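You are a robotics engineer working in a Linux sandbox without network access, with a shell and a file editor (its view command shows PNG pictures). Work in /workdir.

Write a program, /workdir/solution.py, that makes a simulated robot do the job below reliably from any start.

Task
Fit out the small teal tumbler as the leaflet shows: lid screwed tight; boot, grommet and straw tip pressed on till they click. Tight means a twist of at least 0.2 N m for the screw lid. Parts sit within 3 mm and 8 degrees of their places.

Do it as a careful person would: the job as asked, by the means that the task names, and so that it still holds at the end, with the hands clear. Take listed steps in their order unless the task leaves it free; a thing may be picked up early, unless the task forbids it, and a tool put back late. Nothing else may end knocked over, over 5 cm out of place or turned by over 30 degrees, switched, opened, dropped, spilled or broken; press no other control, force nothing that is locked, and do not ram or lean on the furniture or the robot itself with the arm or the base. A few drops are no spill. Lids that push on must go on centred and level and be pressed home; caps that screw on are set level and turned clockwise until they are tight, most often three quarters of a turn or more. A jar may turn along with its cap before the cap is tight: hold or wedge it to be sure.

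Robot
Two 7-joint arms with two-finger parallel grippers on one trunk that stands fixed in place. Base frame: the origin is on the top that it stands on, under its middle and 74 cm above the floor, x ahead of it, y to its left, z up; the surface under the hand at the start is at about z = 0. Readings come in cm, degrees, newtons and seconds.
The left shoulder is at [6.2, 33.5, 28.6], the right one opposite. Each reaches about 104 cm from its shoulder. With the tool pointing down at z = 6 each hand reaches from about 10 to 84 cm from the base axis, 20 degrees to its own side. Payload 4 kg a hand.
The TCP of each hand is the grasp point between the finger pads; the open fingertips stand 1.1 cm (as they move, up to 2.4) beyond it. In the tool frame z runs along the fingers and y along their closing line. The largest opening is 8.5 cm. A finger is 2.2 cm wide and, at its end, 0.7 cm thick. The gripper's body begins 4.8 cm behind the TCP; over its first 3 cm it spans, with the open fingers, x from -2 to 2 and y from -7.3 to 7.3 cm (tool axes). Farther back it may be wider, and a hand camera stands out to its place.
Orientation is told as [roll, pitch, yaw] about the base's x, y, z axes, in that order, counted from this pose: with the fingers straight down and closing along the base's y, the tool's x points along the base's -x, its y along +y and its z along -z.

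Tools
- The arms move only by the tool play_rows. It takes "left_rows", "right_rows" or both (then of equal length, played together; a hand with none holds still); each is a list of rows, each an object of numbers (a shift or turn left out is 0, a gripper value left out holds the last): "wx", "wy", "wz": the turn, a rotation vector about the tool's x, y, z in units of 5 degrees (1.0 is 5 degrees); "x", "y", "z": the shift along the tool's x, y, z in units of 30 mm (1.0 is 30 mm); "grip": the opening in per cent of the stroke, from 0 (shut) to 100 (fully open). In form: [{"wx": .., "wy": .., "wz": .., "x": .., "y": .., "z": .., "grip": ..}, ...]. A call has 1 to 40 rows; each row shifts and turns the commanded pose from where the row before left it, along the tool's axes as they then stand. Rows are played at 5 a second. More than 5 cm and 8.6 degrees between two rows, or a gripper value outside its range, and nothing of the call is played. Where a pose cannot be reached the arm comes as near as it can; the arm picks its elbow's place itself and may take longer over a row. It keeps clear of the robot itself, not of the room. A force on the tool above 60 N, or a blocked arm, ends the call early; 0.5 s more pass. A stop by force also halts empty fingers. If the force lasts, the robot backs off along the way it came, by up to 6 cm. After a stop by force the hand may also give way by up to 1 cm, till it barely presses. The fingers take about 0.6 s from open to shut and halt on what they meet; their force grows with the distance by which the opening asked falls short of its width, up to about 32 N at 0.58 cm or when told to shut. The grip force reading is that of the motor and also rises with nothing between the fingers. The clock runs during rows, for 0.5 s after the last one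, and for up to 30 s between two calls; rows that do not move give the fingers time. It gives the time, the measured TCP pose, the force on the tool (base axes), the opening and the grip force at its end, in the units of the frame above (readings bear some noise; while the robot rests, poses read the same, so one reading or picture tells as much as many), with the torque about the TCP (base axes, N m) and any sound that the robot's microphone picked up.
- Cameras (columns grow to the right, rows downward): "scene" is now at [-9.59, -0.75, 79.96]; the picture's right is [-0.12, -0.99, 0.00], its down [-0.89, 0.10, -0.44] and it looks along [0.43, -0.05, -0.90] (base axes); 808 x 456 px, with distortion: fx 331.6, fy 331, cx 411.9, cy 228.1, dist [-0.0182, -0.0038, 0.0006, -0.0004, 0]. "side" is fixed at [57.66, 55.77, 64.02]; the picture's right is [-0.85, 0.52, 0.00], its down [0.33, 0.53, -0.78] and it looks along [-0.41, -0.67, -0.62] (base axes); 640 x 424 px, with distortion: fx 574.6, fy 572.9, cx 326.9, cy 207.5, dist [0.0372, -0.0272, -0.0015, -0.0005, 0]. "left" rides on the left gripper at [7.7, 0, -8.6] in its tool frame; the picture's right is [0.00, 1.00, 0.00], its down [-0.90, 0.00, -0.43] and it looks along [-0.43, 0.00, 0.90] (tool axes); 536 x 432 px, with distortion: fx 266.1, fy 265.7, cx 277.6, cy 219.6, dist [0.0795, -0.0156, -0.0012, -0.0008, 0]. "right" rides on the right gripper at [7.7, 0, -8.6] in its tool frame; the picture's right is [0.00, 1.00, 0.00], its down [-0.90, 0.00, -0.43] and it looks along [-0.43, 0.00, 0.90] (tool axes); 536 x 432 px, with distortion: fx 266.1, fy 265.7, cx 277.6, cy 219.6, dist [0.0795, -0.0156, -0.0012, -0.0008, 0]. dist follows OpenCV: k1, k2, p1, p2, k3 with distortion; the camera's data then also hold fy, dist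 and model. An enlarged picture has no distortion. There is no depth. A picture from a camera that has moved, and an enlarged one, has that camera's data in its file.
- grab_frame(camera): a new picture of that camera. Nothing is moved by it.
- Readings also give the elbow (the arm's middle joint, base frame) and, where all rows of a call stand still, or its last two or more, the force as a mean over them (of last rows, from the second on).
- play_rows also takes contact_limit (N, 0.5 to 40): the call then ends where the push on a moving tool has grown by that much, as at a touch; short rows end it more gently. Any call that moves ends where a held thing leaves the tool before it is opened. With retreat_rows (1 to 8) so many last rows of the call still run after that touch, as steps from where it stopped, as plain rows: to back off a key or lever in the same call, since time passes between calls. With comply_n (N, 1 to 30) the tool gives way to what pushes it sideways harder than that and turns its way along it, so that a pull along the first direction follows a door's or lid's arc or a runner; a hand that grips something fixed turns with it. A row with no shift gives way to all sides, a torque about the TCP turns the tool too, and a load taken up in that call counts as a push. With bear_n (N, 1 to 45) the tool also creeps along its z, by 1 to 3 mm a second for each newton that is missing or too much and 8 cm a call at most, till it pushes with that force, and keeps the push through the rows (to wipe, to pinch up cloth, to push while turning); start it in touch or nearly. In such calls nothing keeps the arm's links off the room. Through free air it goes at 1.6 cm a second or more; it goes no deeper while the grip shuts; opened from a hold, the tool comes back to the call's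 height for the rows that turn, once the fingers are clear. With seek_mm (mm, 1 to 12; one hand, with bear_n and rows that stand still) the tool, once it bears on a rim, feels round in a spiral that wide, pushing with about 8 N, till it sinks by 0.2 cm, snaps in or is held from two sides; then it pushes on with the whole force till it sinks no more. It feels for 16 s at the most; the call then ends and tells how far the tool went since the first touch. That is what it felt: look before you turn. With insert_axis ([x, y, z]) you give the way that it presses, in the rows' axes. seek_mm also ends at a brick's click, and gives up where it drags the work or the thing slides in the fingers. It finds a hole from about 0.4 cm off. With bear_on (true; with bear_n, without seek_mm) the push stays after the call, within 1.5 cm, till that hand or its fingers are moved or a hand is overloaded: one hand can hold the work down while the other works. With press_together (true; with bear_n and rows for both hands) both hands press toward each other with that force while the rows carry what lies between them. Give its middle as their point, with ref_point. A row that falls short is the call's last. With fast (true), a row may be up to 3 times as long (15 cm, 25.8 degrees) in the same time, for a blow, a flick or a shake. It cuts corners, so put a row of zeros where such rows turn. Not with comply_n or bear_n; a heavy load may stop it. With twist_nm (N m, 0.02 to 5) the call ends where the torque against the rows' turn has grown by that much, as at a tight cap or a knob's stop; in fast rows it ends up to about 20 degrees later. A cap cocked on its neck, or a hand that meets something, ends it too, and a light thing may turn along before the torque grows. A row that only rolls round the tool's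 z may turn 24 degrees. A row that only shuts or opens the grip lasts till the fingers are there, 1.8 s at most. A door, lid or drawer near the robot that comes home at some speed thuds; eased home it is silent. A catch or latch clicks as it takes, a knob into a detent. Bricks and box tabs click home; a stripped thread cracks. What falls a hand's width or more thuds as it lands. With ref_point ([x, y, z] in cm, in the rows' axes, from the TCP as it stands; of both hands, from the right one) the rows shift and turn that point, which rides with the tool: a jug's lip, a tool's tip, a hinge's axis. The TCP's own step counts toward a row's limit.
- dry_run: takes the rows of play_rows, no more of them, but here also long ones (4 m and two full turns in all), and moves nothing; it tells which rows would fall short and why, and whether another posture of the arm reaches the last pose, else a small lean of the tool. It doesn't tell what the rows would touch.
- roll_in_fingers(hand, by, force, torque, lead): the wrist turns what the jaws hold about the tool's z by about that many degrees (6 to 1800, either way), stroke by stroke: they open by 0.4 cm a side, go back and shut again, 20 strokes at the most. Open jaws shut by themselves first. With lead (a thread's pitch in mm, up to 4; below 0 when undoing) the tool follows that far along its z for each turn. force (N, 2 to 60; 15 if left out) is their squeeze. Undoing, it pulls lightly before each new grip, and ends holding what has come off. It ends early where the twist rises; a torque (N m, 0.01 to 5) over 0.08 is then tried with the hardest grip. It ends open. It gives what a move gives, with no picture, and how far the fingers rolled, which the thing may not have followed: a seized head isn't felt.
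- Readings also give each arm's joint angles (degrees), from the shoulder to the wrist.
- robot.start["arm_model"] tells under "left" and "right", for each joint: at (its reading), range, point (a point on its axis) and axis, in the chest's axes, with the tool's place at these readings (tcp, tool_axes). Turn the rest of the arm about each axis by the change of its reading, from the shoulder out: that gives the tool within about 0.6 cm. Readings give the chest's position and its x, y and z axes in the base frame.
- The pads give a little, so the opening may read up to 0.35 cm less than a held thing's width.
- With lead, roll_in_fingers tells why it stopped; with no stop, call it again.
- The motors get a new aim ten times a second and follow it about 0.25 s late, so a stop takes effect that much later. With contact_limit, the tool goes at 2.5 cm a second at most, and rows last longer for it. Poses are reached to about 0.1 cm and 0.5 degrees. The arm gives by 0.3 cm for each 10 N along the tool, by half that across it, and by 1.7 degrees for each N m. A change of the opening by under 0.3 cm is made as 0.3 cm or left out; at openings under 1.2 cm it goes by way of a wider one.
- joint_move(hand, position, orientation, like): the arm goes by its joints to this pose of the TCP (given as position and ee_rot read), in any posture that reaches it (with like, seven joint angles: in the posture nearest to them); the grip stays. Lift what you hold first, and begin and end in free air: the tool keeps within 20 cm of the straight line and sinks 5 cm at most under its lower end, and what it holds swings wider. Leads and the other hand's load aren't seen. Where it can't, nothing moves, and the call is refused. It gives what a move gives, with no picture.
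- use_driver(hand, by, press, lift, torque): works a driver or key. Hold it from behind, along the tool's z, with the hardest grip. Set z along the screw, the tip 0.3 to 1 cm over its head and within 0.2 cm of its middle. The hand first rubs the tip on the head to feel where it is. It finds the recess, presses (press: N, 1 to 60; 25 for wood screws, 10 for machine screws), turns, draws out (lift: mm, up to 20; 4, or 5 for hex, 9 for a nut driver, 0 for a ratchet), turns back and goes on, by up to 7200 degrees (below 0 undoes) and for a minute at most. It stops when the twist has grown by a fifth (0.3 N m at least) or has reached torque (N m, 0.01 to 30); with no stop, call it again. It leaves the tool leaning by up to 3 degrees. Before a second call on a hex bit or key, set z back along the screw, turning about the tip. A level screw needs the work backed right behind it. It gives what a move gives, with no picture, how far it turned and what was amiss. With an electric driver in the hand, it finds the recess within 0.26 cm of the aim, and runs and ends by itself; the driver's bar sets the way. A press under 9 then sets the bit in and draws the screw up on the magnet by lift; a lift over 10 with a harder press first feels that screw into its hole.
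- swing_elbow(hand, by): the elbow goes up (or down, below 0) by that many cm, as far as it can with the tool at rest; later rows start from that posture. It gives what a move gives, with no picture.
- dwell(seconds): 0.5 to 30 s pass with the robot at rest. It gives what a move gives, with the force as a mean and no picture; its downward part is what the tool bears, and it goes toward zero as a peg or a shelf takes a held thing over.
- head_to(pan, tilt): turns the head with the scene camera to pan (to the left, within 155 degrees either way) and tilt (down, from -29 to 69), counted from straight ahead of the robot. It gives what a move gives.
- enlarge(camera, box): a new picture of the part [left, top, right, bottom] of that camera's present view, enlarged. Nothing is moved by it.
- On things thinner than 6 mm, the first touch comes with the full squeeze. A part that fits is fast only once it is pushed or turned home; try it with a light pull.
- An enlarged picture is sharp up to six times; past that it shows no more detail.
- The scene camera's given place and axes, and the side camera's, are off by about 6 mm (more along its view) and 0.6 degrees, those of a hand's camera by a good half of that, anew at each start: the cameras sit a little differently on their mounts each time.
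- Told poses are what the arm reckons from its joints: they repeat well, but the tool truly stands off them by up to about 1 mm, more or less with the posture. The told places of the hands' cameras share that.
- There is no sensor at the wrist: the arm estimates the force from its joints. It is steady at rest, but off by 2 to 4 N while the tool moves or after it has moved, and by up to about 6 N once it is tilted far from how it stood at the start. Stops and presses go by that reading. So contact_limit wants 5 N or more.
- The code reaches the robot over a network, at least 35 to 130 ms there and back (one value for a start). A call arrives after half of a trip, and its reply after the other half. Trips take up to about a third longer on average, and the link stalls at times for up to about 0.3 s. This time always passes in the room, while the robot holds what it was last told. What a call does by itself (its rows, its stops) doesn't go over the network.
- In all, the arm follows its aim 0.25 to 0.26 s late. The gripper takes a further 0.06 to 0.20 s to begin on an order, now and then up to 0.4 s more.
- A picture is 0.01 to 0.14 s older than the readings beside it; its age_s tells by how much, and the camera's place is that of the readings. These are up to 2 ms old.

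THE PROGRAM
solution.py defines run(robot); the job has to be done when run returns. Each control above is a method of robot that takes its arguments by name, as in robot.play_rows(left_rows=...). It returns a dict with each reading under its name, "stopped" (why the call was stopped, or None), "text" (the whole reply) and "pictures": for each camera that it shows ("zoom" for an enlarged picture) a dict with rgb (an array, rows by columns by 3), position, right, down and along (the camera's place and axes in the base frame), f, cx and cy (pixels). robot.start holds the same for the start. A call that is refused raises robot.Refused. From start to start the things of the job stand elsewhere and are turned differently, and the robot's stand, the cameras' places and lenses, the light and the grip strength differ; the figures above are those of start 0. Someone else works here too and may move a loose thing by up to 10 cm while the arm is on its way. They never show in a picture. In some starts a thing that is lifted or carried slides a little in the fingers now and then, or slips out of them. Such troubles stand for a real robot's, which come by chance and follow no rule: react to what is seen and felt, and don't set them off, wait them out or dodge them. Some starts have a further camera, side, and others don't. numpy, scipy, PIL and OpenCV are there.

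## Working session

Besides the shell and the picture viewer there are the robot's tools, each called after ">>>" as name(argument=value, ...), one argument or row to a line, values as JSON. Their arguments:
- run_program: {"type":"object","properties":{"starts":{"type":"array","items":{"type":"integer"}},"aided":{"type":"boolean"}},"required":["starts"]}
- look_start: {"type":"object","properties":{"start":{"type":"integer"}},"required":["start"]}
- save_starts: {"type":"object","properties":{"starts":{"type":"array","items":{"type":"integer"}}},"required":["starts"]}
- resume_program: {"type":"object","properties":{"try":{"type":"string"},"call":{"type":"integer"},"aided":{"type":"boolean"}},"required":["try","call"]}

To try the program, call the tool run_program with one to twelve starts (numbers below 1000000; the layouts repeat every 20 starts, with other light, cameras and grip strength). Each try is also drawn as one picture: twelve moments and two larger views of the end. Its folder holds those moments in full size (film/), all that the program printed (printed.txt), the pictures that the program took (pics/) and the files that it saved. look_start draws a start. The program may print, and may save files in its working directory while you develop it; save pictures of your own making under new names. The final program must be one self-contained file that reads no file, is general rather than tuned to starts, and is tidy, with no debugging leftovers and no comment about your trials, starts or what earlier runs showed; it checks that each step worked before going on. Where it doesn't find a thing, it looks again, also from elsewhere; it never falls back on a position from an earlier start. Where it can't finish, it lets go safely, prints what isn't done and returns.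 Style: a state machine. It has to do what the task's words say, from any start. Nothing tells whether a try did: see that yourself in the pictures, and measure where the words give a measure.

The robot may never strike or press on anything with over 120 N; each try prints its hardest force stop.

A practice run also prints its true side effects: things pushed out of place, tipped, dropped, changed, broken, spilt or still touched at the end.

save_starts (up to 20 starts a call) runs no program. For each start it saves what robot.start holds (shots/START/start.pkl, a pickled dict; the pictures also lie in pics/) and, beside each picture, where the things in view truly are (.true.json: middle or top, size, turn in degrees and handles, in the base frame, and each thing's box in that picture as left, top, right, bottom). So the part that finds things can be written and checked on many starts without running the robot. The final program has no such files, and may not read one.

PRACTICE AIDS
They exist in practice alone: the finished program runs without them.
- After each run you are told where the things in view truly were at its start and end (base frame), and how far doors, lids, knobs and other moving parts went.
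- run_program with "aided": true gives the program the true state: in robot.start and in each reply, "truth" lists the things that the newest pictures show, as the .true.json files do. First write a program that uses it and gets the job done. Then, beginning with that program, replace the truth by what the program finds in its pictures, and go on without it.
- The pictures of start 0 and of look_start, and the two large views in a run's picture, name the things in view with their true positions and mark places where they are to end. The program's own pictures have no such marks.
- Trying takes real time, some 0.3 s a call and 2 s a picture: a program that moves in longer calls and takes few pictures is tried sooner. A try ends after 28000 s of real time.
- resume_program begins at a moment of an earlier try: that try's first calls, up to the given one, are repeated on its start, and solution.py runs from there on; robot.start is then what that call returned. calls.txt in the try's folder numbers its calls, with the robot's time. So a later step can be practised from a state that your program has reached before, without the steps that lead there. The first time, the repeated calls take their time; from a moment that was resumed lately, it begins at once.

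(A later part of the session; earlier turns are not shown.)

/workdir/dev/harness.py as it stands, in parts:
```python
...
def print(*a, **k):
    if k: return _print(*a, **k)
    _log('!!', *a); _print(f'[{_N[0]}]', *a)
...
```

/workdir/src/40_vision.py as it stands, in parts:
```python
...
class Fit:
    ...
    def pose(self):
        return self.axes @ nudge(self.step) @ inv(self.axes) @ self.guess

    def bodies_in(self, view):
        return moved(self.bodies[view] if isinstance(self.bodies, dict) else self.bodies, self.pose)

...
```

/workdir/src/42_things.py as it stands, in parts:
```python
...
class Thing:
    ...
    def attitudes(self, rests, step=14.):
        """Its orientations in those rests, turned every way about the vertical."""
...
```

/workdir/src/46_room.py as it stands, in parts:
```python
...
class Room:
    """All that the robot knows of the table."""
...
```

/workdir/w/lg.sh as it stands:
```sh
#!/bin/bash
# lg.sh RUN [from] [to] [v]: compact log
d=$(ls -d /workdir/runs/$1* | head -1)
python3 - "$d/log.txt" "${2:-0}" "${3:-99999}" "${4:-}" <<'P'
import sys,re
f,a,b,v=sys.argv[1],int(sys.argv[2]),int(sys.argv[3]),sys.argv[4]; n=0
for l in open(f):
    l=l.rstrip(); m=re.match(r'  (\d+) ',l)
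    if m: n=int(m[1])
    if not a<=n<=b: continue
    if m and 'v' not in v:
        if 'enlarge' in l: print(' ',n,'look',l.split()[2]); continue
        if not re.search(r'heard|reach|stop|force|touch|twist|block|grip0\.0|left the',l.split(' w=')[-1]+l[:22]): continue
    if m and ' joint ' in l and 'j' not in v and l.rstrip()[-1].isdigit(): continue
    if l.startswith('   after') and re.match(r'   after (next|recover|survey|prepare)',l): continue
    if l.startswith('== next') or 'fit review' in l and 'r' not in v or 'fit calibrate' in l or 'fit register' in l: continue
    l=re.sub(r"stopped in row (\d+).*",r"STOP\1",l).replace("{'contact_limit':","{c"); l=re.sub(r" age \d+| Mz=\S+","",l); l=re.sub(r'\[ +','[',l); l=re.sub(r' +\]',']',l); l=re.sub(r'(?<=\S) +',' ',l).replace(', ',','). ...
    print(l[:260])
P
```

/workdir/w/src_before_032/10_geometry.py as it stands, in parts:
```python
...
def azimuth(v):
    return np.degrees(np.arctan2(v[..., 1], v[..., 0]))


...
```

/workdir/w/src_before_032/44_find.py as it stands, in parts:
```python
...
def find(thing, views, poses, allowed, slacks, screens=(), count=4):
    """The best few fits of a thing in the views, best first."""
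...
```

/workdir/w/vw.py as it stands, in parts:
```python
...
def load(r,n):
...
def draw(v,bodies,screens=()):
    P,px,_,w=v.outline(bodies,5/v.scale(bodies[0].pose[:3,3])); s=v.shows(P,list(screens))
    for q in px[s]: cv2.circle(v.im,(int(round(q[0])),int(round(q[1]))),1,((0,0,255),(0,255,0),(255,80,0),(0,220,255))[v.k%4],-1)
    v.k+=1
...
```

View /workdir/w/m.png

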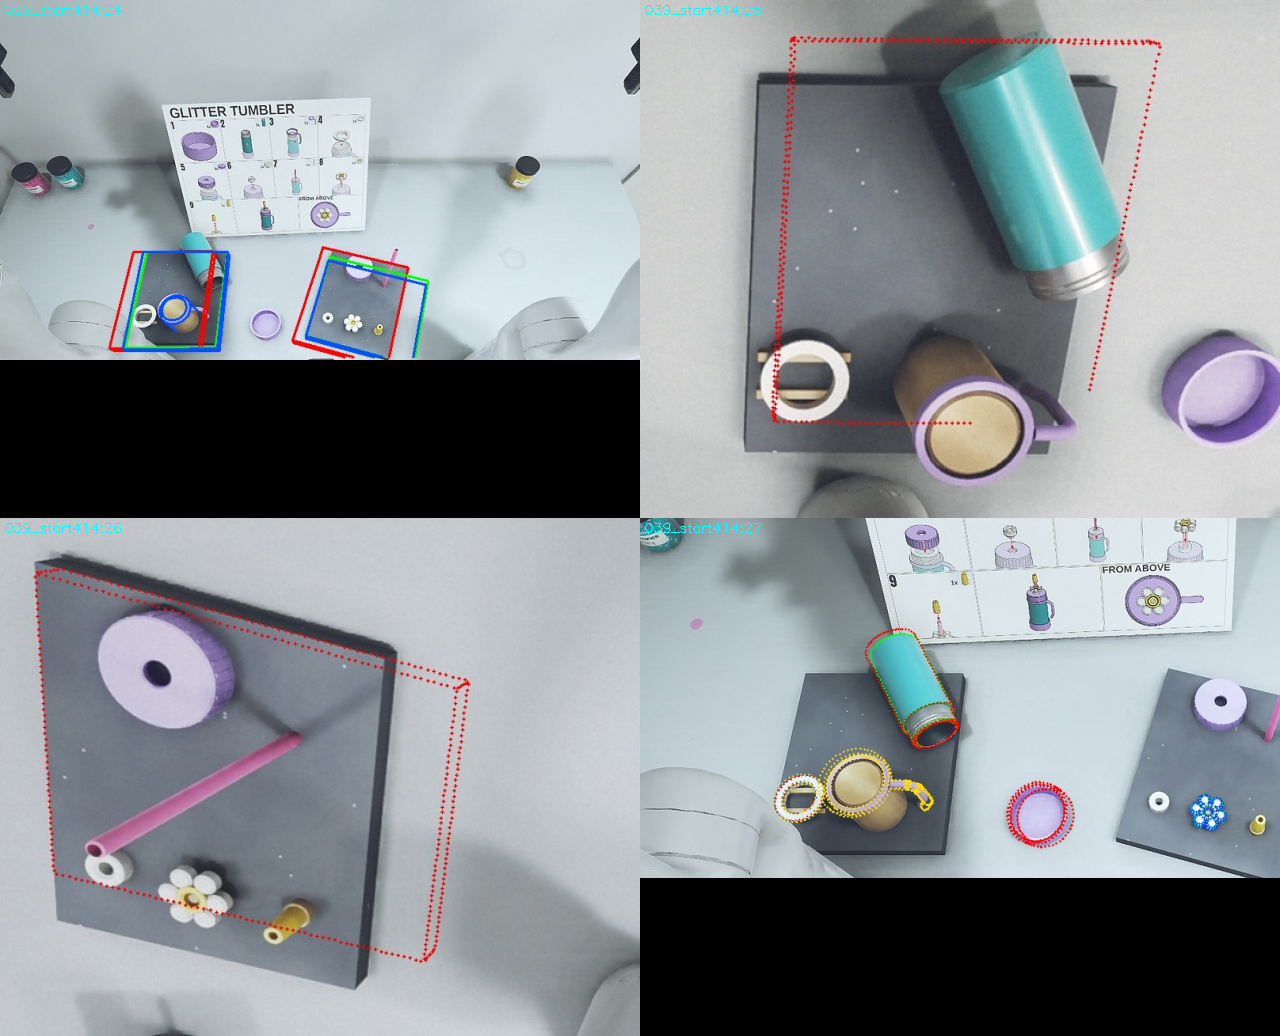

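```bash
cd /workdir; cat src/42_things.py; sed -n 1,400p src/50_arm.py
```

```text
# --------------------------------------------------------------------------- the things of the job

BOARD_TOP = 1.8


class Thing:
    """Something to look for, in a frame whose z points up when it stands as it should.

    colour is that of the first body. rests lists the ways it may lie, as (tilt, roll). It looks the
    same after a turn of period degrees about z; None means that it is round."""

    def __init__(self, name, colour, bodies, solids, rests=((0, 0),), period=None, stand=None):
        self.name, self.colour, self.bodies, self.shell = name, colour, bodies, solids
        self.rests, self.period = rests, period
        self.stand = stand              # its height when it sits in its holder on a board
        self.hull = np.concatenate([body.outline(eye, 0.3)[:, :3] for body in bodies for eye in 99 * np.eye(3)])
        self.centre = (self.hull.min(0) + self.hull.max(0)) / 2
        self.radius = norm(self.hull - self.centre, axis=1).max()
        self.skin = bodies[0].skin(self.radius / 12 if colour == 'dark' else min(self.radius / 6, 0.4))
        self.pose = None

    def middle(self, pose=None):
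        return carry(self.pose if pose is None else pose, self.centre[None])[0]

    def heights(self, pose):
        return carry(pose, self.hull)[:, 2]

    def solids(self):
        return moved(self.shell, self.pose)

    def figure(self):
        return moved(self.bodies, self.pose)

    def attitudes(self, rests, step=14.):
        """Its orientations in those rests, turned every way about the vertical."""
        for tilt, roll in rests:
            sweep = 360 * abs(np.sin(np.radians(tilt))) if self.period is None else 360
            span = self.period if self.period and tilt % 180 == 0 else 360
            for heading in np.linspace(0, span, max(1, round(sweep * span / 360 / step)), endpoint=False):
                yield turn('z', heading) @ turn('y', tilt) @ turn('z', roll)


def figures(things):
    return [body for thing in things for body in thing.figure()]


class Grasp:
    """Ways to take a part across its axis.

    The fingertips go reach cm past the axis point at the given height, or past a point that lies ahead
    of it along the pads, or aside from it along the closing line. The tool comes down the axis, or leans
    by one of the tilts about its closing line. With the tilts among fits, it can put the part in its place."""

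    def __init__(self, width, height, reach, tilts, fits=(), spins=range(0, 360, 15), ahead=0., aside=0.,
                 margin=1.6, cost=0.):
        self.width, self.opening, self.by_wall = width, min(width + margin, STROKE), aside > 0
        choices = spins, sorted({sign * tilt for tilt in tilts for sign in (1, -1)}), sorted({-ahead, 0., ahead})
        spin_angle, tilt, ahead = (values.ravel() for values in np.meshgrid(*choices))
        self.tools = (turn('z', spin_angle) @ shift(0, aside, height) @ turn('y', tilt) @ HANG
                      @ shift(ahead, 0, reach - fingertip(width)))
        self.fits = np.isin(np.abs(tilt), fits)
        self.costs = cost + self.fits * (tilt / 25) ** 2 + 3 * np.abs(ahead)


class Part(Thing):
    """A thing that goes onto the tumbler, with its origin at the height seat."""

    def __init__(self, *description, seat, grasps, click=None, slant=0., reversible=False, soft=False, **more):
        super().__init__(*description, **more)
        self.seat, self.grasps = seat, grasps
        self.click = click              # for a push fit: the radius at which to press on its top
        self.slant = slant              # at which it is hooked over the neck
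        self.reversible = reversible    # may it go on either way up?
        self.soft = soft                # does it squash in the grip?
        self.top = self.hull[:, 2].max()
        self.flip = shift(z=self.top) @ turn('x', 180)
        self.foot = np.zeros(3)         # the point of the table under its lower end, when last known
        self.fitted = False
        self.balls = np.concatenate([cover(solid) for solid in self.shell])

    def mark(self, pose):
        self.foot = pose[:3, 3] * (1, 1, 0)

    def ways_up(self):
        """The changes of its frame that leave it looking the same and fit to go on."""
        return [np.eye(4)] + [self.flip] * self.reversible

    def in_holder(self):
        level = self.stand and abs(self.pose[2, 2]) > 0.98
        return bool(level) and abs(self.middle()[2] - self.centre[2] - self.stand) < 0.4


def cover(solid):
    """Balls that roughly fill a cylinder."""
    radius, half = solid.half
    size = min(radius, half)
    ring = spin(np.tile([radius - size, 0.], (10, 1)), np.arange(10) * np.pi / 5)[:10 if radius > half else 1]
    levels = np.linspace(size - half, half - size, int((half - size) / size * 1.5) + 1 + (half > size))
    centres = carry(solid.pose, np.concatenate([ring + level * UP for level in levels]))
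    return np.column_stack([centres, np.full(len(centres), size)])


def lying(*tilts):
    return [(tilt, 0) for tilt in tilts]


def make_parts():
    """The parts in the leaflet's order."""
    across_ring = (-30, -15, 0, 15, 30, 150, 165, 180, 195, 210)
    across_petals = range(0, 360, 60)
    petal = Lathe((0, .09), (.47, .09), (.62, .24), (.62, .86), (.47, 1.01), (0, 1.01))
    petals = [petal.moved(turn('z', angle) @ shift(1.32)) for angle in across_petals]
    return [
        Part('boot', 'purple',
             [Lathe((0, 0), (3.15, 0), (3.27, .12), (3.27, 2.55), (3.07, 2.55), (2.95, 2.43), (2.95, .4), (0, .4))],
             [rod(3.25, 0, 2.6)], rests=lying(0, 180, 25, 90), seat=0., soft=True,
             grasps=[Grasp(6.4, 1.5, .6, (0, 20, 180), fits=(0, 20)), Grasp(6.4, 1.3, .6, (90,), cost=1)]),
        Part('tumbler', 'teal',
             [Lathe((0, 0), (2.7, 0), (2.9, .2), (2.9, 10.6), (0, 10.6)),
              Lathe((2.25, 10.6), (2.56, 10.6), (2.56, 12.58), (2.44, 12.7), (2.25, 12.7))],
             [rod(2.88, 0, 10.7), rod(2.58, 10.7, 12.7)], rests=lying(90, 0, 180), seat=.4, click=2.4,
             grasps=[Grasp(5.15, 11.7, .8, (0,), fits=(0,), margin=2.2), Grasp(5.7, 1.2, .8, (180,), margin=2.)]
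             + [Grasp(5.7, height, reach, (70, 90, 110), cost=abs(height - 6) / 2 + (1 - reach))
                for height in (3, 4.5, 6, 7.5) for reach in (1., .5)]),
        Part('handle', 'purple',
             [Lathe((2.74, 0), (3.12, 0), (3.12, .68), (2.64, .68), (2.64, .1))]
             + tube(.39, (3.1, 0, .34), (4.8, 0, .34), (5.47, 0, -.3), (5.47, 0, -4.15), (4.69, 0, -5.75)),
             [rod(3.12, 0, .65), rod(.4, -5.9, .7, 5.4), rod(.7, -.05, .7, 4.1)],
             rests=[(180, 0), (-37, 0), (90, 60), (90, -60)], period=360, stand=8.6, seat=11.1, slant=8.,
             grasps=[Grasp(6.2, .33, .65, (0, 20, 40, 160, 180), fits=(0, 20), spins=across_ring, margin=1.5),
                     Grasp(6.2, .33, .15, range(0, 181, 15), margin=1.3, cost=1),
                     Grasp(.7, .33, .15, (0, 20, 40, 140, 160, 180), aside=2.8, cost=4)]),
        Part('seal', 'white',
             [Lathe((1.79, 0), (2., 0), (2.15, .15), (2.15, .62), (2.59, .62), (2.59, .85), (1.79, .85))],
             [rod(2.58, 0, .85)], rests=lying(0, 180, 25, 155), stand=2.52, seat=12.5,
             grasps=[Grasp(1.1, .6, .22, (0, 15, 30), fits=(0, 15), aside=2., margin=1.4),
                     Grasp(1.1, .45, .25, (150, 165, 180), aside=2., margin=1.4)]),
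        Part('lid', 'purple',
             [Lathe((2.62, 0), (2.98, 0), (2.98, 1.78), (2.86, 1.9), (.81, 1.9), (.71, 1.8), (.71, 1.5), (2.62, 1.5))],
             [rod(2.95, 0, 1.9)], rests=lying(0, 30, 180, 150, 90), seat=11.9,
             grasps=[Grasp(5.85, 1.1, .5, (0, 15, 30, 60, 90, 120, 150, 180), fits=(0, 15, 30)),
                     Grasp(5.85, 1.3, .2, (0, 15, 30), fits=(0, 15, 30), cost=1)]),
        Part('grommet', 'white',
             [Lathe((.43, 0), (.54, 0), (.64, .1), (.64, .61), (1.1, .61), (1.1, 1.43), (1., 1.53), (.63, 1.53),
                    (.43, 1.33))],
             [rod(1.08, .6, 1.53), rod(.63, 0, .6)], rests=lying(0, 51, 180, 90, 130), stand=1.2, seat=13.2,
             click=.85, soft=True,
             grasps=[Grasp(2.1, 1.1, .3, (0, 15), fits=(0, 15), ahead=.45, margin=1.4),
                     Grasp(2.1, 1.1, .1, (0, 15, 30), fits=(0, 15, 30), ahead=.45, margin=1.2, cost=.7),
                     Grasp(1.25, .3, .25, (150, 165, 180), ahead=.4, margin=1.4),
                     Grasp(2.1, 1.05, .35, range(45, 181, 15), ahead=.55, margin=1.2, cost=1)]),
        Part('straw', 'pink',
             [Lathe((.29, 0), (.33, 0), (.4, .07), (.4, 17.73), (.33, 17.8), (.29, 17.8))],
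             [rod(.4, 0, 17.8)], rests=lying(90, 78), stand=.2, seat=1.2,
             grasps=[Grasp(.8, 16.3, .9, (0,), fits=(0,), margin=1.8), Grasp(.8, 1.5, .9, (180,), margin=1.8)]
             + [Grasp(.8, height, .25, (70, 90, 110), cost=abs(height - 11) / 6)
                for height in (1.3, 3, 5, 8, 11, 13, 16.5)]),
        Part('daisy', 'white',
             petals + [Lathe((.57, 0), (.84, 0), (.9, .06), (.9, 1.04), (.84, 1.1), (.57, 1.1), (.45, .98), (.45, .12))],
             [rod(1.85, 0, 1.1)], rests=[(0, 0), (25, 0), (25, 30), (50, 30), (90, 30)], period=60, stand=2.6, seat=14.7,
             reversible=True, soft=True,
             grasps=[Grasp(3.5, .55, .6, (0, 20), fits=(0, 20), spins=across_petals),
                     Grasp(3.5, .55, .35, (0, 20, 45, 90), fits=(0, 20), spins=across_petals, cost=.7),
                     Grasp(3.5, .55, .2, (20, 35, 50), fits=(20, 35), spins=across_petals, ahead=.6, cost=2)]),
        Part('tip', 'yellow',
             [Lathe((.42, 0), (.65, 0), (.65, 1.), (.52, 2.62), (.27, 2.62), (.27, 1.), (.42, 1.))],
             [rod(.65, 0, 2.62)], rests=lying(0, 90, 180), stand=2.6, seat=18., click=0., soft=True,
             grasps=[Grasp(1.27, 1.3, .5, (0, 20), fits=(0, 20)),
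                     Grasp(1.2, 1.8, .25, (0,), fits=(0,), cost=1),
                     Grasp(1.3, .1, .45, (90,)), Grasp(1.3, .5, .3, (120, 135, 160, 180)),
                     Grasp(1.25, 1.2, .3, range(45, 136, 15), ahead=.6, margin=1.2, cost=2)]),
    ]


def make_fixtures():
    """The things that stay where they are: two boards, the handle's post and the leaflet."""
    boards = [Thing('board', 'dark', [Block(width / 2, 11., BOARD_TOP / 2).moved(shift(z=BOARD_TOP / 2))],
                    [Solid(shift(z=BOARD_TOP / 2), (width / 2, 11., BOARD_TOP / 2))], period=180)
              for width in (19., 18.)]
    post = Thing('post', 'wood', [drum(2.9, 0, 6.8), drum(2.3, 6.8, 7.3)], [rod(2.9, 0, 7.3)])
    sheet = turn('y', 32.) @ shift(z=15.5)
    leaflet = Thing('leaflet', 'white', [Block(14.85, 21., .1).moved(sheet @ shift(z=.8) @ turn('y', -90))],
                    [Solid(sheet @ shift(5.), (5., 21., 15.5))], period=360)
    return boards, post, leaflet


# --------------------------------------------------------------------------- moving

class Link:
    """The robot, with its newest readings."""

    def __init__(self, robot):
        self.robot = robot
        self.readings = dict(robot.start)
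        self.clicks = 0

    def call(self, control, **arguments):
        try:
            reply = getattr(self.robot, control)(**arguments)
        except self.robot.Refused as refusal:
            raise Trouble(f'{control} was refused: {refusal}') from None
        self.readings.update(reply)
        self.clicks += any('heard' in line and ('snap' in line or 'click' in line)
                           for line in reply['text'].splitlines())
        return reply


class Camera:
    """One of the robot's cameras, with its colour cast and the error of its mount."""

    def __init__(self, link, name):
        self.link, self.name = link, name
        picture = link.call('grab_frame', camera=name)['pictures'][name]
        self.focal, self.middle = picture['f'], np.array([picture['cx'], picture['cy']])
        self.size = np.array(np.shape(picture['rgb'])[1::-1]) - 1
        self.cast = colour_cast(picture['rgb'])
        self.first_place = told_camera(picture)
        self.error = np.eye(4)

    def look(self, place, points, zoom, screens=()):
        """A view that holds the points, enlarged by zoom at most, from the camera's present place."""
        local = carry(inv(place), np.asarray(points, float))
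        pixels = np.clip(self.middle + self.focal * local[:, :2] / np.maximum(local[:, 2:], 1.), 0, self.size)
        low, high = pixels.min(0), pixels.max(0)
        span = self.size * np.clip(np.max((high - low) / self.size), 1 / zoom, 1)
        corner = np.clip((low + high - span) / 2, 0, self.size - span)
        box = [int(value) for value in (*corner, *corner + span)]
        picture = self.link.call('enlarge', camera=self.name, box=box)['pictures']['zoom']
        return View(picture, told_camera(picture) @ self.error, self.cast, screens)


def around(points, margin):
    """The points with a margin on every side."""
    return (np.reshape(points, (-1, 1, 3)) + margin * np.r_[np.eye(3), -np.eye(3)]).reshape(-1, 3)


class Arm:
    """One arm: its readings, what it carries, and the moves it can make."""

    def __init__(self, link, side, room):
        self.link, self.side, self.room = link, side, room
        self.other = None
        self.aim = self.pose            # the commanded pose
        self.part = None                # what the fingers hold ...
        self.hold = None                # ... its pose in the tool frame ...
        self.grasp = None               # ... and how it was taken
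        self.camera = self.mount = None
        self.chance = np.random.default_rng(1)
        self.whim = 0.                  # how much chance has a say in the choice of a posture

    def reading(self, name):
        return np.array(self.link.readings[f'{self.side}_{name}'])

    @property
    def pose(self):
        pose = shift(*self.reading('position'))
        pose[:3, :3] = Rotation.from_euler('xyz', self.reading('ee_rot'), degrees=True).as_matrix()
        return pose @ HANG

    @property
    def joints(self):
        return wrap(self.reading('joint angles'))

    @property
    def opening(self):
        return float(self.reading('opening'))

    # ---- looking

    def calibrate(self):
        """Finds how the hand camera truly sits, from the finger pads at three openings."""
        self.camera = Camera(self.link, self.side)
        self.mount = inv(self.pose) @ self.camera.first_place
        pads = {}
        for opening in (1.5, 5., STROKE):
            edges = pad_edges(self.grip(opening)).moved(self.pose)
            corners = around(carry(edges.pose, edges.starts), 0.9)
            pads[self.camera.look(self.pose @ self.mount, corners, 3.)] = [edges]
        camera = next(iter(pads)).camera
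        fit = Fit(pads, np.eye(4), list(pads), camera, (.3, .3, .35, .3, .3, .3)).search().polish().polish()
        if fit.score > 0.6:
            self.camera.error = inv(camera) @ inv(fit.pose) @ camera

    def fingers(self):
        return moved(finger_blocks(self.opening), self.pose)

    def look(self, points, zoom=3.):
        return self.camera.look(self.pose @ self.mount, points, zoom, self.fingers() + self.other.fingers())

    def load(self):
        """The held part's bodies as they are now."""
        squash = np.diag([1., min(1., self.opening / self.grasp.width) if self.part.soft else 1., 1., 1.])
        return moved(self.part.bodies, self.pose @ squash @ self.hold)

    def holds(self):
        """Do the fingers feel the part between them?"""
        least = self.grasp.width * (0.5 if self.part.soft else 0.7) - 0.1
        return least < self.opening < self.grasp.width + 0.55

    def see_hold(self, view, play=(.15, .08, .01)):
        """Measures how the part sits in the fingers: nearly as before, unless it is seen to have slid."""
        axes = self.pose @ shift(z=fingertip(self.opening) - 0.6)
        fit = Fit(self.load(), np.eye(4), [view], axes, (*play, 1., 1., 2.)).search().polish()
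        for swing in (0, 25, -25, 50, -50):
            swung = axes @ turn('y', swing) @ inv(axes)
            slid = Fit(self.load(), swung, [view], axes, (.6, .15, .7, 5., 12., 8.)).search().polish()
            if slid.score > fit.score + (0.15 if swing else 0.08) and slid.support > 0.6 * fit.support:
                fit = slid
            if fit.score > 0.65:
                break
        if fit.score < 0.4:
            raise Trouble(f'the {self.part.name} is not seen in the fingers')
        self.hold = inv(self.pose) @ fit.pose @ self.pose @ self.hold

    def load_points(self):
        return around(carry(self.pose @ self.hold, self.part.hull), 0.8)

    # ---- planning

    def tool_balls(self, opening=None):
        """The hand with its load, or the empty hand at the given opening."""
        if opening is not None:
            return hand_balls(opening)
        balls = hand_balls(self.opening)
        if self.part:
            balls = np.concatenate([balls, place_balls(self.hold, self.part.balls)])
        return balls

    def body_balls(self):
        return np.concatenate([place_balls(self.pose, self.tool_balls()),
                               link_balls(self.side, self.joints)])

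    def link_gap(self, joints, solids):
        return gap_to_solids(link_balls(self.side, joints), solids + self.room.trunk(self.side))

    def postures(self, poses, solids):
        """For each run of tool poses (n x m x 4 x 4): the best joints at its first pose, and
        the cost of going through it with that swing of the elbow."""
        joints = inverse(self.side, poses[:, :, None], SWINGS)
        cost = strain(joints).max(1) + ((SWINGS - 20) / 60) ** 2
        cost[np.abs(np.diff(joints, axis=1)).max((1, 3), initial=0) > 100] = np.inf
        cost += np.maximum(0, 4 - self.link_gap(joints, solids).min(1)) ** 4 / 16
        cost += self.whim * self.chance.random(cost.shape[:1] + (1,))
        best = np.argmin(cost, 1)
        rows = np.arange(len(poses))
        return joints[rows, 0, best], cost[rows, best]

    def gaps(self, joints, solids):
        """How far the arm and its load keep from everything, in each posture."""
        tool = place_balls(forward(self.side, joints)[2], self.tool_balls())
        whole = np.concatenate([tool, link_balls(self.side, joints)], -2)
        return np.min([gap_to_solids(tool, solids + self.room.trunk()),
                       self.link_gap(joints, solids),
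                       gap_to_balls(whole, self.other.body_balls()) - 1.], 0)

    def waypoints(self, start, goal):
        """Postures that may lie on the way: off both ends, between them, at rest, and some by chance."""
        def nearby(joints, by, back=0.):
            choice = inverse(self.side, shift(*by) @ forward(self.side, joints)[2] @ shift(z=-back), SWINGS)
            return choice[np.argmin(np.abs(choice - joints).sum(1) + strain(choice))]

        ends = [nearby(joints, up * UP, back) for joints in (start, goal)
                for up, back in ((3, 0), (7, 0), (12, 0), (18, 0), (25, 0), (0, 3), (0, 7), (6, 6))]
        middles = [nearby(start + (goal - start) * t, up * UP) for t in (0.3, 0.5, 0.7) for up in (5, 12, 20)]
        chances = [nearby(start + (goal - start) * t, self.chance.uniform((-30, -15, -5), (8, 15, 25)))
                   for t in np.linspace(0, 1, 40)]
        chances += [middles[4] + self.chance.normal(0, spread, 7) for spread in range(10, 50)]
        postures = np.array(ends + middles + [self.rest_joints()] + chances)
        tips = forward(self.side, postures)[2][:, :3, 3]
        return postures[np.isfinite(strain(postures)) & (tips[:, 0] > 10) & (tips[:, 2] < 75)]

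    def route(self, goal):
        """Postures that lead to the goal by the shortest way with room to spare."""
        solids = self.room.solids()
        nodes = np.concatenate([[self.joints, goal], self.waypoints(self.joints, goal)])
        gaps = self.gaps(nodes, solids)
        tips = forward(self.side, nodes)[2][:, :3, 3]
        lengths = 10 + norm(tips[:, None] - tips, axis=-1) + np.abs(nodes[:, None] - nodes).max(-1) / 4

        @functools.cache
        def spare(a, b):
            """The largest margin, growing from the gaps at both ends, that a straight way keeps."""
            way = np.linspace(nodes[a], nodes[b], int(np.abs(nodes[b] - nodes[a]).max() / 2.5) + 2)
            from_ends = norm(forward(self.side, way)[2][:, None, :3, 3] - tips[:2], axis=-1)
            gap = self.gaps(way, solids)
            return np.maximum(gap, 20 * np.max((gap[:, None] - gaps[:2] + 0.3) / (from_ends + 1e-3), 1)).min()

        for margin in (3., 2., 1.) if gaps[1] > -1 else ():
            usable = gaps >= np.minimum(margin, gaps[:2].min() - 0.3)
            graph = lengths * usable * usable[:, None]
            for _ in range(120):
                previous = dijkstra(graph, indices=1, return_predecessors=True)[1]
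                if previous[0] < 0:
                    break
                stops = [0]
                while stops[-1] != 1:
                    stops.append(previous[stops[-1]])
                blocked = [leg for leg in zip(stops, stops[1:]) if spare(*sorted(leg)) < margin]
                if not blocked:
                    return list(nodes[stops[1:]])
                for a, b in blocked:
                    graph[a, b] = graph[b, a] = 0
        raise Trouble(f'the {self.side} arm finds no free way')

    def rest_joints(self):
        tool = shift(34, 45 * SIDES[self.side], 47) @ turn('z', 180) @ HANG
        return inverse(self.side, tool, np.array(10.))

    # ---- acting

    def travel(self, joints, pose=None):
        """Goes by the joints to a posture in free air; pose is the tool's exact pose there."""
        stops = [self.joints] + self.route(joints)
        way = [a + (b - a) * t for a, b in zip(stops, stops[1:])
               for t in np.linspace(0, 1, int(np.abs(b - a).max() / 45) + 2)[1:]]
        for index, posture in enumerate(way):
            last = index == len(way) - 1 and pose is not None
            self.aim = pose if last else forward(self.side, posture)[2]
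            with warnings.catch_warnings():
                warnings.simplefilter('ignore')
                angles = Rotation.from_matrix((self.aim @ HANG)[:3, :3]).as_euler('xyz', degrees=True)
            reply = self.link.call('joint_move', hand=self.side, position=self.aim[:3, 3].tolist(),
                                   orientation=angles.tolist(), like=posture.tolist())
            if reply['stopped']:
                self.aim = self.pose
                raise Trouble(f'the {self.side} arm was stopped: {reply["stopped"]}')

    def rest(self):
        if norm(self.pose[:3, 3] - forward(self.side, self.rest_joints())[2][:3, 3]) > 3:
            self.travel(self.rest_joints())

    def play(self, rows, **options):
        return self.link.call('play_rows', **{f'{self.side}_rows': rows}, **options)

    def glide(self, goal, step=2.5, angle=7., **options):
        """Moves the tool in a straight line. Returns the last reply."""
        change = inv(self.aim) @ goal
        twist = Rotation.from_matrix(change[:3, :3]).as_rotvec()
        count = int(max(norm(change[:3, 3]) / step,
                        np.degrees(norm(twist)) / angle)) + 1
        rows = []
        for k in range(count):
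            along = Rotation.from_rotvec(-twist * k / count).apply(change[:3, 3]) / count / 3
            values = np.concatenate([along, np.degrees(twist) / count / 5])
            rows.append(dict(zip(('x', 'y', 'z', 'wx', 'wy', 'wz'), values.tolist())))
        rows.append({'x': 0.})
        for first in range(0, len(rows), 40):
            reply = self.play(rows[first:first + 40], **options)
            if reply['stopped'] or 'out of reach' in reply['text']:
                self.aim = self.pose
                return reply
        self.aim = goal
        return reply

    def grip(self, opening):
        """Opens or shuts the fingers. Returns the opening that they come to."""
        self.play([{'grip': float(np.clip(opening / STROKE * 100, 0, 100))}])
        return self.opening

    def feel(self, goal, step, limit=6.):
        """Moves toward the goal till something holds the tool up twice over. Tells whether it did."""
        while True:
            before = self.pose[:3, 3]
            if not self.glide(goal, step=step, contact_limit=limit)['stopped']:
                return False
            if norm(self.pose[:3, 3] - before) < 0.12:
                return True

    def move(self, goal, **options):
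        """Like glide, but the goal has to be reached."""
        reply = self.glide(goal, **options)
        if norm(self.pose[:3, 3] - goal[:3, 3]) > 0.6:
            raise Trouble(f'the {self.side} hand fell short: {reply["stopped"] or "out of reach"}')

    def poise(self, goal, point):
        """Comes down on a goal so that a point of the tool is truly over its aim.

        Returns the shift by which the aims have to lie aside for that."""
        aside = np.zeros(2)
        for height in (0.5, 0.25, 0.):
            self.move(shift(*aside, height) @ goal)
            aside += 0.7 * (carry(goal, point[None]) - carry(self.pose, point[None]))[0, :2]
        return shift(*aside)

    def take(self, part, grasp, hold):
        """Shuts the fingers on a part."""
        self.part, self.grasp, self.hold = part, grasp, hold
        if not self.squeeze():
            self.let_go()
            raise Trouble(f'the fingers missed the {part.name}')

    def squeeze(self):
        """Shuts the fingers and tells whether the part is there.

        Eases them if it is squashed out of round, unless it needs the hard grip to be pressed home."""
        self.grip(0)
        if self.holds() and self.part.soft and self.part.click is None and self.opening < self.grasp.width - 0.5:
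            self.grip(self.grasp.width * 0.94)
        return self.holds()

    def let_go(self, force=8.):
        """Opens the fingers. A pad that may be wedged in a ring slides down its wall first, with that force at most."""
        if self.grasp.by_wall:
            self.grip(self.opening + 0.5)
            free = self.pose[2, 3] - 0.42
            for _ in range(7):
                if self.pose[2, 3] > free and self.reading('force')[2] < force:
                    self.glide(shift(z=-0.25) @ self.aim)
        self.part = None
        self.grip(self.grasp.opening)

    def back_off(self, distance):
        """Draws the hand back along its fingers."""
        self.glide(self.aim @ shift(z=-distance), step=1.5)

    def retreat(self):
        """Draws the hand, with what it holds, into free air."""
        for _ in range(8):
            balls = place_balls(self.pose, self.tool_balls())
            if min(gap_to_solids(balls, self.room.solids()), gap_to_balls(balls, self.other.body_balls())) > 1.5:
                return
            way = UP if self.part else -self.pose[:3, 2]
            self.feel(shift(*2.5 * way) @ self.pose, 0.5, 12.)
```

```bash
cd /workdir; grep -h "fit align" runs/03[2-9]*/log.txt | sort | awk '{print $4,$6,$8,$9,$10,$11,$12,$13,$14,$15,$16}' | head -30; grep -l "fit align" runs/03[2-9]*/log.txt | wc -l
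```

```text
0.16 0.52 [ 2.44 1.53 -0. ] [-0. -0. -0.62] 
0.42 0.48 [-0.77 2.24 -0. ] [ 0. -0. -0.55] 
0.47 0.51 [ 2.12 1. -0. ] [ 0. -0. -0.03]
0.49 0.54 [ 0.06 -0.92 0. ] [ 0. -0. -0.42]
0.52 0.54 [ 0.08 -0.96 0. ] [ 0. -0. -0.26]
0.58 0.48 [ 0.43 0.83 -0. ] [-0. -0. -0.2] 
0.58 0.50 [-0.47 -0.19 -0. ] [-0. -0. -0.26]  
0.58 0.54 [ 0.32 0.49 -0. ] [-0. 0. -0.24] 
0.59 0.52 [ 1.73 -0.04 -0. ] [ 0. -0. 0.34]
0.60 0.54 [-0.67 -0.03 -0. ] [ 0. -0. 0.05] 
0.62 0.49 [ 0.28 -1.78 -0. ] [ 0. -0. -0.19]
0.62 0.49 [ 0.88 -0.46 -0. ] [ 0. -0. -0.5]
0.62 0.50 [-0.41 0.65 -0. ] [ 0. -0. 0.52] 
0.63 0.46 [ 1.07 -0.53 -0. ] [-0. -0. 0.39] 
0.63 0.54 [-0.44 -1.35 -0. ] [-0. -0. -0.11]  
0.64 0.51 [ 1.61 0.34 -0. ] [-0. -0. -0.22] 
0.64 0.51 [-0.31 0.83 -0. ] [-0. -0. -0.08]  
0.64 0.51 [-0.33 1.08 -0. ] [-0. -0. 0.11]  
0.65 0.54 [ 0.76 -0.45 -0. ] [ 0. -0. 0.52]
0.69 0.54 [0.73 0.82 0. ] [ 0. -0. 0.58] 
0.70 0.54 [ 0.03 -0.83 0. ] [ 0. -0. -0.05]
0.70 0.54 [ 0.91 -0.83 -0. ] [ 0. -0. -0.15]
0.74 0.49 [ 0.13 -0.62 -0. ] [-0. -0. -0.56] 
0.78 0.48 [-0.28 0.45 -0. ] [ 0. -0. 0.48] 
0.79 0.54 [ 0.45 -1.4 -0. ] [ 0. -0. 0.76]
0.80 0.46 [ 0.79 0.24 -0. ] [-0. -0. -0.15] 
0.80 0.50 [-0.98 0.39 -0. ] [-0. 0. -0.9]  
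0.80 0.51 [-0.33 -0.5 0. ] [ 0. -0. 0.1] 
0.81 0.49 [ 0.15 -0.15 0. ] [-0. -0. -0.96] 
0.81 0.50 [ 1.39 -1.39 -0. ] [ 0. -0. -0.07]
32
```

```bash
cd /workdir; cat dev/harness.py | head -120; python3 - <<'P'
exec(open('w/vw.py').read())
v,room,D=load('039_start414',24)
print(D.keys()); 
for k,t in D['truth'].items(): print(k,t)
P
```

```text
# ======================================================================= dev harness
import time as _time, traceback as _tb, sys as _sys, pickle as _pk, zlib as _z
np.set_printoptions(precision=2, suppress=True, linewidth=220)
_LOG = open('log.txt', 'w'); _T = {}; _J = []; _N = [0]; _LAST = {}
_NAME = dict(boot='silicone boot', tumbler='small teal tumbler', handle='ring handle', seal='seal ring', lid='screw lid', grommet='straw grommet', straw='drinking straw', daisy='daisy topper', tip='straw tip')
def _log(*a): print(*a, file=_LOG, flush=True)
_print = print
def print(*a, **k):
    if k: return _print(*a, **k)
    _log('!!', *a); _print(f'[{_N[0]}]', *a)
def _tr():
    names = dict.fromkeys([_NAME[_J[0].part.name], 'small teal tumbler'])
    return ' '.join(f"T{_T[n]['centre']}/{_T[n]['tilt']}" for n in names if n in _T and _T[n]['n'] == _N[0])
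_RESUME = None; _STOP = None
def _table(job): return [job, job.link, job.room, *job.arms, *job.room.fixtures, *job.room.parts]
def _snap(job, name):
    objs = _table(job); ids = {id(o): k for k, o in enumerate(objs)}
    ids.update({id(g): ('g', i, k) for i, p in enumerate(job.room.parts) for k, g in enumerate(p.grasps)})
    class P(_pk.Pickler):
        def persistent_id(self, o):
            if isinstance(o, type) and globals().get(o.__name__) is o and o is not SimpleNamespace: return ('c', o.__name__)
            if isinstance(o, State): return ('s', o.name)
            return ids.get(id(o))
    def dyn(o):
        if isinstance(o, Thing): return {k: v for k, v in vars(o).items() if k in ('pose', 'fitted', 'foot')}
        if o is job.link: return dict(clicks=o.clicks, readings={k: v for k, v in o.readings.items() if k != 'pictures'})
        return {k: v for k, v in vars(o).items() if not (o is job.room and k in ('parts', 'named', 'boards', 'post', 'leaflet', 'fixtures'))}
    with open(f'state_{_N[0]:04d}_{name}.pkl', 'wb') as f: P(f).dump((_N[0], [dyn(o) for o in objs]))
def _restore(job, blob):
    import io; objs = _table(job)
    class U(_pk.Unpickler):
        def persistent_load(self, k):
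            if isinstance(k, int): return objs[k]
            return globals()[k[1]] if k[0] == 'c' else State[k[1]] if k[0] == 's' else job.room.parts[k[1]].grasps[min(k[2], len(job.room.parts[k[1]].grasps) - 1)]
    _N[0], ds = U(io.BytesIO(blob)).load()
    for o, d in zip(objs, ds): vars(o).update(d)
_call = Link.call
def _c(self, control, **kw):
    try: r = _call(self, control, **kw)
    except Trouble: _log('   REFUSED', control, {k: np.round(v, 1).tolist() if k in ('position', 'orientation', 'like') else v for k, v in kw.items()}, [a.joints for a in _J[0].arms]); raise
    _N[0] += 1; _LAST['r'] = r
    for t in r.get('truth') or []:
        o = _T.get(t['name'])
        if o and t['name'] in _NAME.values() and norm(np.subtract(o['centre'], t['centre'])) > 1 and _J[0].part.name not in [k for k, v in _NAME.items() if v == t['name']]:
            _log('   MOVED', t['name'], o['centre'], t['centre'], t['tilt'])
        _T[t['name']] = dict(t, n=_N[0])
    h = kw.get('hand') or ('left' if 'left_rows' in kw else 'right' if 'right_rows' in kw else None)
    ex = [l for l in r['text'].split('\n') if l and not l.startswith(('time', 'left_', 'right_', 'chest', 'head pan', 'left joints', 'right joints', 'stopped'))]
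    if h:
        o = {k: v for k, v in kw.items() if 'rows' not in k and k not in ('hand', 'position', 'orientation', 'like')}
        rows = kw.get(h + '_rows'); g = f"grip{rows[0]['grip']*.085:.1f}" if rows and 'grip' in rows[0] else f'n{len(rows)}' if rows else 'joint'
        _log(f"  {_N[0]} {h[0]} {g} t={r['time']} p={r[h+'_position']} r={r[h+'_ee_rot']} F={r[h+'_force']} Mz={r[h+'_moment'][2]} w={r[h+'_opening']} {_tr()} {o or ''} {r['stopped'] or ''}", *ex)
    else: _log(f"  {_N[0]} {control} {kw.get('camera','')} {kw.get('box','')}")
    return r
Link.call = _c
def _err(part, pose):
    t = _T.get(_NAME[part.name])
    if not t or pose is None: return f'{part.name}: ' + ('none' if pose is None else f'{part.middle(pose)} tilt {between(pose[:3,2],UP):.0f}')
    return f"{part.name} at {part.middle(pose)} err {part.middle(pose)-t['centre']} tilt {between(pose[:3,2],UP):.1f}/{t['tilt']} age {_N[0]-t['n']}"
_pol = Fit.polish; _FITS = []
def _p(self):
    _pol(self); f = _sys._getframe(1); name = f.f_code.co_name
    if name == 'refit': f = f.f_back; name = f.f_code.co_name + ':' + _sys._getframe(1).f_locals['thing'].name
    if not name.startswith(('<list', '<genexpr>:x', 'find', 'see_handle', 'aim_bow')): _log(f'     fit {name} score {self.score:.2f} shown {self.shown:.2f} step {self.step[:3]} {np.degrees(self.step[3:])}'); _draw(self, name)
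    return self
Fit.polish = _p
def _draw(fit, name):
    for v in fit.views:
        if not hasattr(v, 'im'): v.im = v.rgb.astype(np.uint8)[..., ::-1].copy(); v.k = 0
        P, px, _, w = v.outline(fit.bodies_in(v), 5 / v.scale(fit.axes[:3, 3])); s = v.shows(P, fit.screens)
        for q in px[s]: cv2.circle(v.im, (int(round(q[0])), int(round(q[1]))), 1, ((0, 0, 255), (0, 255, 0), (255, 80, 0), (0, 220, 255))[v.k % 4], -1)
        v.k += 1; cv2.imwrite(f'fit_{v.n:04d}.jpg', v.im)
_look = Camera.look
def _l(self, *a, **k):
    v = _look(self, *a, **k); v.n = _N[0]
    _pk.dump(dict(camera=v.camera, cast=self.cast, f=v.focal, middle=v.middle, truth=dict(_T), fitted=[p.name for p in _J[0].room.fitted()], rgb=None, tools={a.side: (a.pose, a.opening, a.hold if a.part else None) for a in _J[0].arms},
                  poses={t.name + str(i) * (t.name == 'board'): t.pose for i, t in enumerate(_J[0].room.fixtures + _J[0].room.parts)}), open(f'view_{v.n:04d}.pkl', 'wb'))
    return v
Camera.look = _l
_lf = Room.look_for
def _f(self, part, views, *a, **k):
    f = _lf(self, part, views, *a, **k); _log('     look_for', f'{f.merit:.2f} ' + _err(part, f.pose) if f else part.name + ' nothing')
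    if f: _draw(f, '')
    return f
Room.look_for = _f
def _wrap(name):
    f = getattr(Job, name)
    def g(self, *a):
        if _STOP and eval(_STOP): return State.END
        t = _time.process_time(); _log(f'== {name} {self.part.name} [{_N[0]}]')
        if not a: _snap(self, name)
        try: return f(self, *a)
        finally:
            arm = self.arm; _log(f'   after {name} cpu {_time.process_time()-t:.1f}:', _err(self.part, arm.pose @ arm.hold if arm.part else self.part.pose))
    setattr(Job, name, g)
for _s in State:
    if _s is not State.END: _wrap(_s.name.lower())
_sp = Job.see_place
def _spl(self, *a):
    _sp(self, *a); arm = self.arm; top = self.room.fitted()[-1]
    _log('     held', _err(self.part, arm.pose @ arm.hold), '| top', _err(top, top.pose))
Job.see_place = _spl
_cm = Job.complain
def _cmp(self, t):
    if isinstance(t, ValueError): _log(_tb.format_exc())
    _cm(self, t)
Job.complain = _cmp
_lc = Room.look_on_cup
def _loc(self, part, view):
    p = _lc(self, part, view); _log('     look_on_cup', _err(part, p)); return p
Room.look_on_cup = _loc
def run(robot):
    job = Job(robot); _J.append(job)
    if _RESUME: _restore(job, _z.decompress(__import__('base64').b64decode(_RESUME)))
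    try: job.run()
    except Exception: _log(_tb.format_exc()); _print(_tb.format_exc()[-600:])
    _print(f'cpu {_time.process_time():.0f}')
dict_keys(['camera', 'cast', 'f', 'middle', 'truth', 'fitted', 'rgb', 'tools', 'poses'])
silicone boot {'name': 'silicone boot', 'centre': [17.1, 11.8, 1.3], 'size': [6.4, 6.4, 2.6], 'yaw': -70.0, 'tilt': 0, 'foot_top_z': [0.0, 2.6], 'n': 24}
ring handle {'name': 'ring handle', 'centre': [18.1, 27.8, 5.9], 'size': [9.1, 6.2, 6.6], 'yaw': -90.0, 'tilt': 0, 'foot_top_z': [2.6, 9.2], 'n': 24}
seal ring {'name': 'seal ring', 'centre': [18.6, 37.7, 2.9], 'size': [5.1, 5.1, 0.8], 'yaw': -90.0, 'tilt': 0, 'foot_top_z': [2.5, 3.4], 'n': 24}
drinking straw {'name': 'drinking straw', 'centre': [26.0, -14.2, 9.1], 'size': [0.8, 0.8, 17.8], 'yaw': -106.0, 'tilt': 0, 'foot_top_z': [0.2, 18.0], 'n': 24}
daisy topper {'name': 'daisy topper', 'centre': [16.7, -6.8, 3.2], 'size': [3.8, 3.5, 1.1], 'yaw': -106.0, 'tilt': 0, 'foot_top_z': [2.6, 3.7], 'n': 24}
small teal tumbler {'name': 'small teal tumbler', 'centre': [31.1, 26.4, 4.6], 'size': [5.7, 5.7, 12.7], 'yaw': -61.0, 'tilt': 90, 'foot_top_z': [1.8, 7.5], 'n': 24}
screw lid {'name': 'screw lid', 'centre': [30.0, -8.8, 2.8], 'size': [5.8, 5.8, 1.9], 'yaw': -33.0, 'tilt': 0, 'foot_top_z': [1.8, 3.7], 'n': 24}
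straw grommet {'name': 'straw grommet', 'centre': [18.2, -1.5, 2.0], 'size': [2.1, 2.1, 1.5], 'yaw': -106.0, 'tilt': 0, 'foot_top_z': [1.2, 2.7], 'n': 24}
straw tip {'name': 'straw tip', 'centre': [15.1, -12.1, 3.9], 'size': [1.3, 1.3, 2.6], 'yaw': -106.0, 'tilt': 0, 'foot_top_z': [2.6, 5.2], 'n': 24}
tumbler leaflet {'name': 'tumbler leaflet', 'centre': [50.3, 10.4, 13.3], 'size': [42.0, 19.3, 26.5], 'yaw': -88.0, 'tilt': 0, 'foot_top_z': [0.0, 26.5], 'n': 5}
mica tub {'name': 'mica tub', 'centre': [55.5, 73.0, 3.5], 'size': [5.4, 5.4, 7.0], 'yaw': -106.0, 'tilt': 0, 'foot_top_z': [0.0, 7.0], 'n': 2}
cup parts board {'name': 'cup parts board', 'centre': [24.1, 31.4, 4.6], 'size': [19.0, 22.0, 9.1], 'yaw': -90.0, 'tilt': 0, 'foot_top_z': [0.0, 9.1], 'n': 3}
lid parts board {'name': 'lid parts board', 'centre': [22.4, -8.5, 1.7], 'size': [18.0, 22.0, 3.4], 'yaw': -106.0, 'tilt': 0, 'foot_top_z': [0.0, 3.4], 'n': 5}
```

```bash
cd /workdir; w/lg.sh 039_start414 23 26 vr; grep -n "fit " runs/039_start414/log.txt | sed -n 1,14p; cat > w/f1.py <<'P'
exec(open('/workdir/w/vw.py').read())
v,room,D=load('039_start414',24)
room=Room()
def in_range(points, pose): return (points[:, 0] > 8) & (points[:, 0] < 80) & (np.abs(points[:, 1]) < 52)
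b=room.boards[0]
fits=find(b,[v],list(b.attitudes(b.rests,8.)),in_range,[(1.,1.,.1,.3,.3,5.)],count=6)
for f in fits: print(round(f.merit,2),round(f.score,2),f.support,f.pose[:3,3],azimuth(f.pose[:3,0])); 
for f in fits[:4]: draw(v,f.bodies_in(v))
cv2.imwrite('w/m.png',cv2.resize(v.im[250:,100:620],None,fx=2,fy=2))
P
python3 w/f1.py
```

```text
  23 grab_frame scene
  24 enlarge scene [146,0,677,299]
  25 enlarge left [266,105,445,249]
  26 enlarge right [38,116,216,260]
     fit align score 0.16 shown 0.52 step [2.44 1.53 -0.] [-0. -0. -0.62]
16:     fit calibrate score 0.94 shown 1.00 step [-0.14 -0.09 -0.16] [-0.2  -0.01  0.28]
17:     fit calibrate score 0.94 shown 1.00 step [-0.14 -0.09 -0.16] [-0.2  -0.01  0.28]
25:     fit calibrate score 0.93 shown 1.00 step [-0.22  0.3  -0.46] [-0.38  0.05 -0.02]
26:     fit calibrate score 0.93 shown 1.00 step [-0.22  0.3  -0.46] [-0.38  0.05 -0.02]
32:     fit register score 0.36 shown 0.91 step [-4.96  0.56 -4.87] [ 0.32  1.76 -0.39]
33:     fit register score 0.52 shown 0.93 step [ 2.53 -0.43  1.35] [-0.47 -1.81  0.64]
34:     fit register score 0.62 shown 0.93 step [0.34 3.15 0.77] [ 2.13 -0.28 -0.15]
37:     fit align score 0.16 shown 0.52 step [ 2.44  1.53 -0.  ] [-0.   -0.   -0.62]
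42:     fit look_for:handle score 0.69 shown 0.90 step [-0.01  0.01 -0.03] [0.02 0.31 0.07]
50:     fit settled:straw score 0.74 shown 0.89 step [0.03 0.01 0.  ] [-0.  0. -0.]
51:     fit settled:tip score 0.79 shown 1.00 step [ 0.1  -0.01  0.  ] [ 0.  0. -0.]
52:     fit settled:tip score 0.79 shown 1.00 step [ 0.09 -0.01  0.  ] [ 0. -0. -0.]
53:     fit settled:lid score 0.65 shown 1.00 step [-0.04  0.03 -0.  ] [ 0.  0. -0.]
54:     fit settled:lid score 0.91 shown 0.80 step [-0.    0.01 -0.  ] [ 0.  0. -0.]
0.67 0.73 71 [22.54 -8.94 -0.02] 74.38183022863754
0.57 0.6 78 [23.92 31.28 -0.02] 90.07120370036895
0.5 0.56 52 [20.72 -9.99 -0.  ] 164.36334851830887
0.35 0.44 45 [73.92 39.15  0.  ] -1.9534236439473487
0.33 0.35 37 [25.56 29.72 -0.01] 0.01275495680135952
0.29 0.3 29 [73.88 51.39  0.01] 101.3107572689952
```

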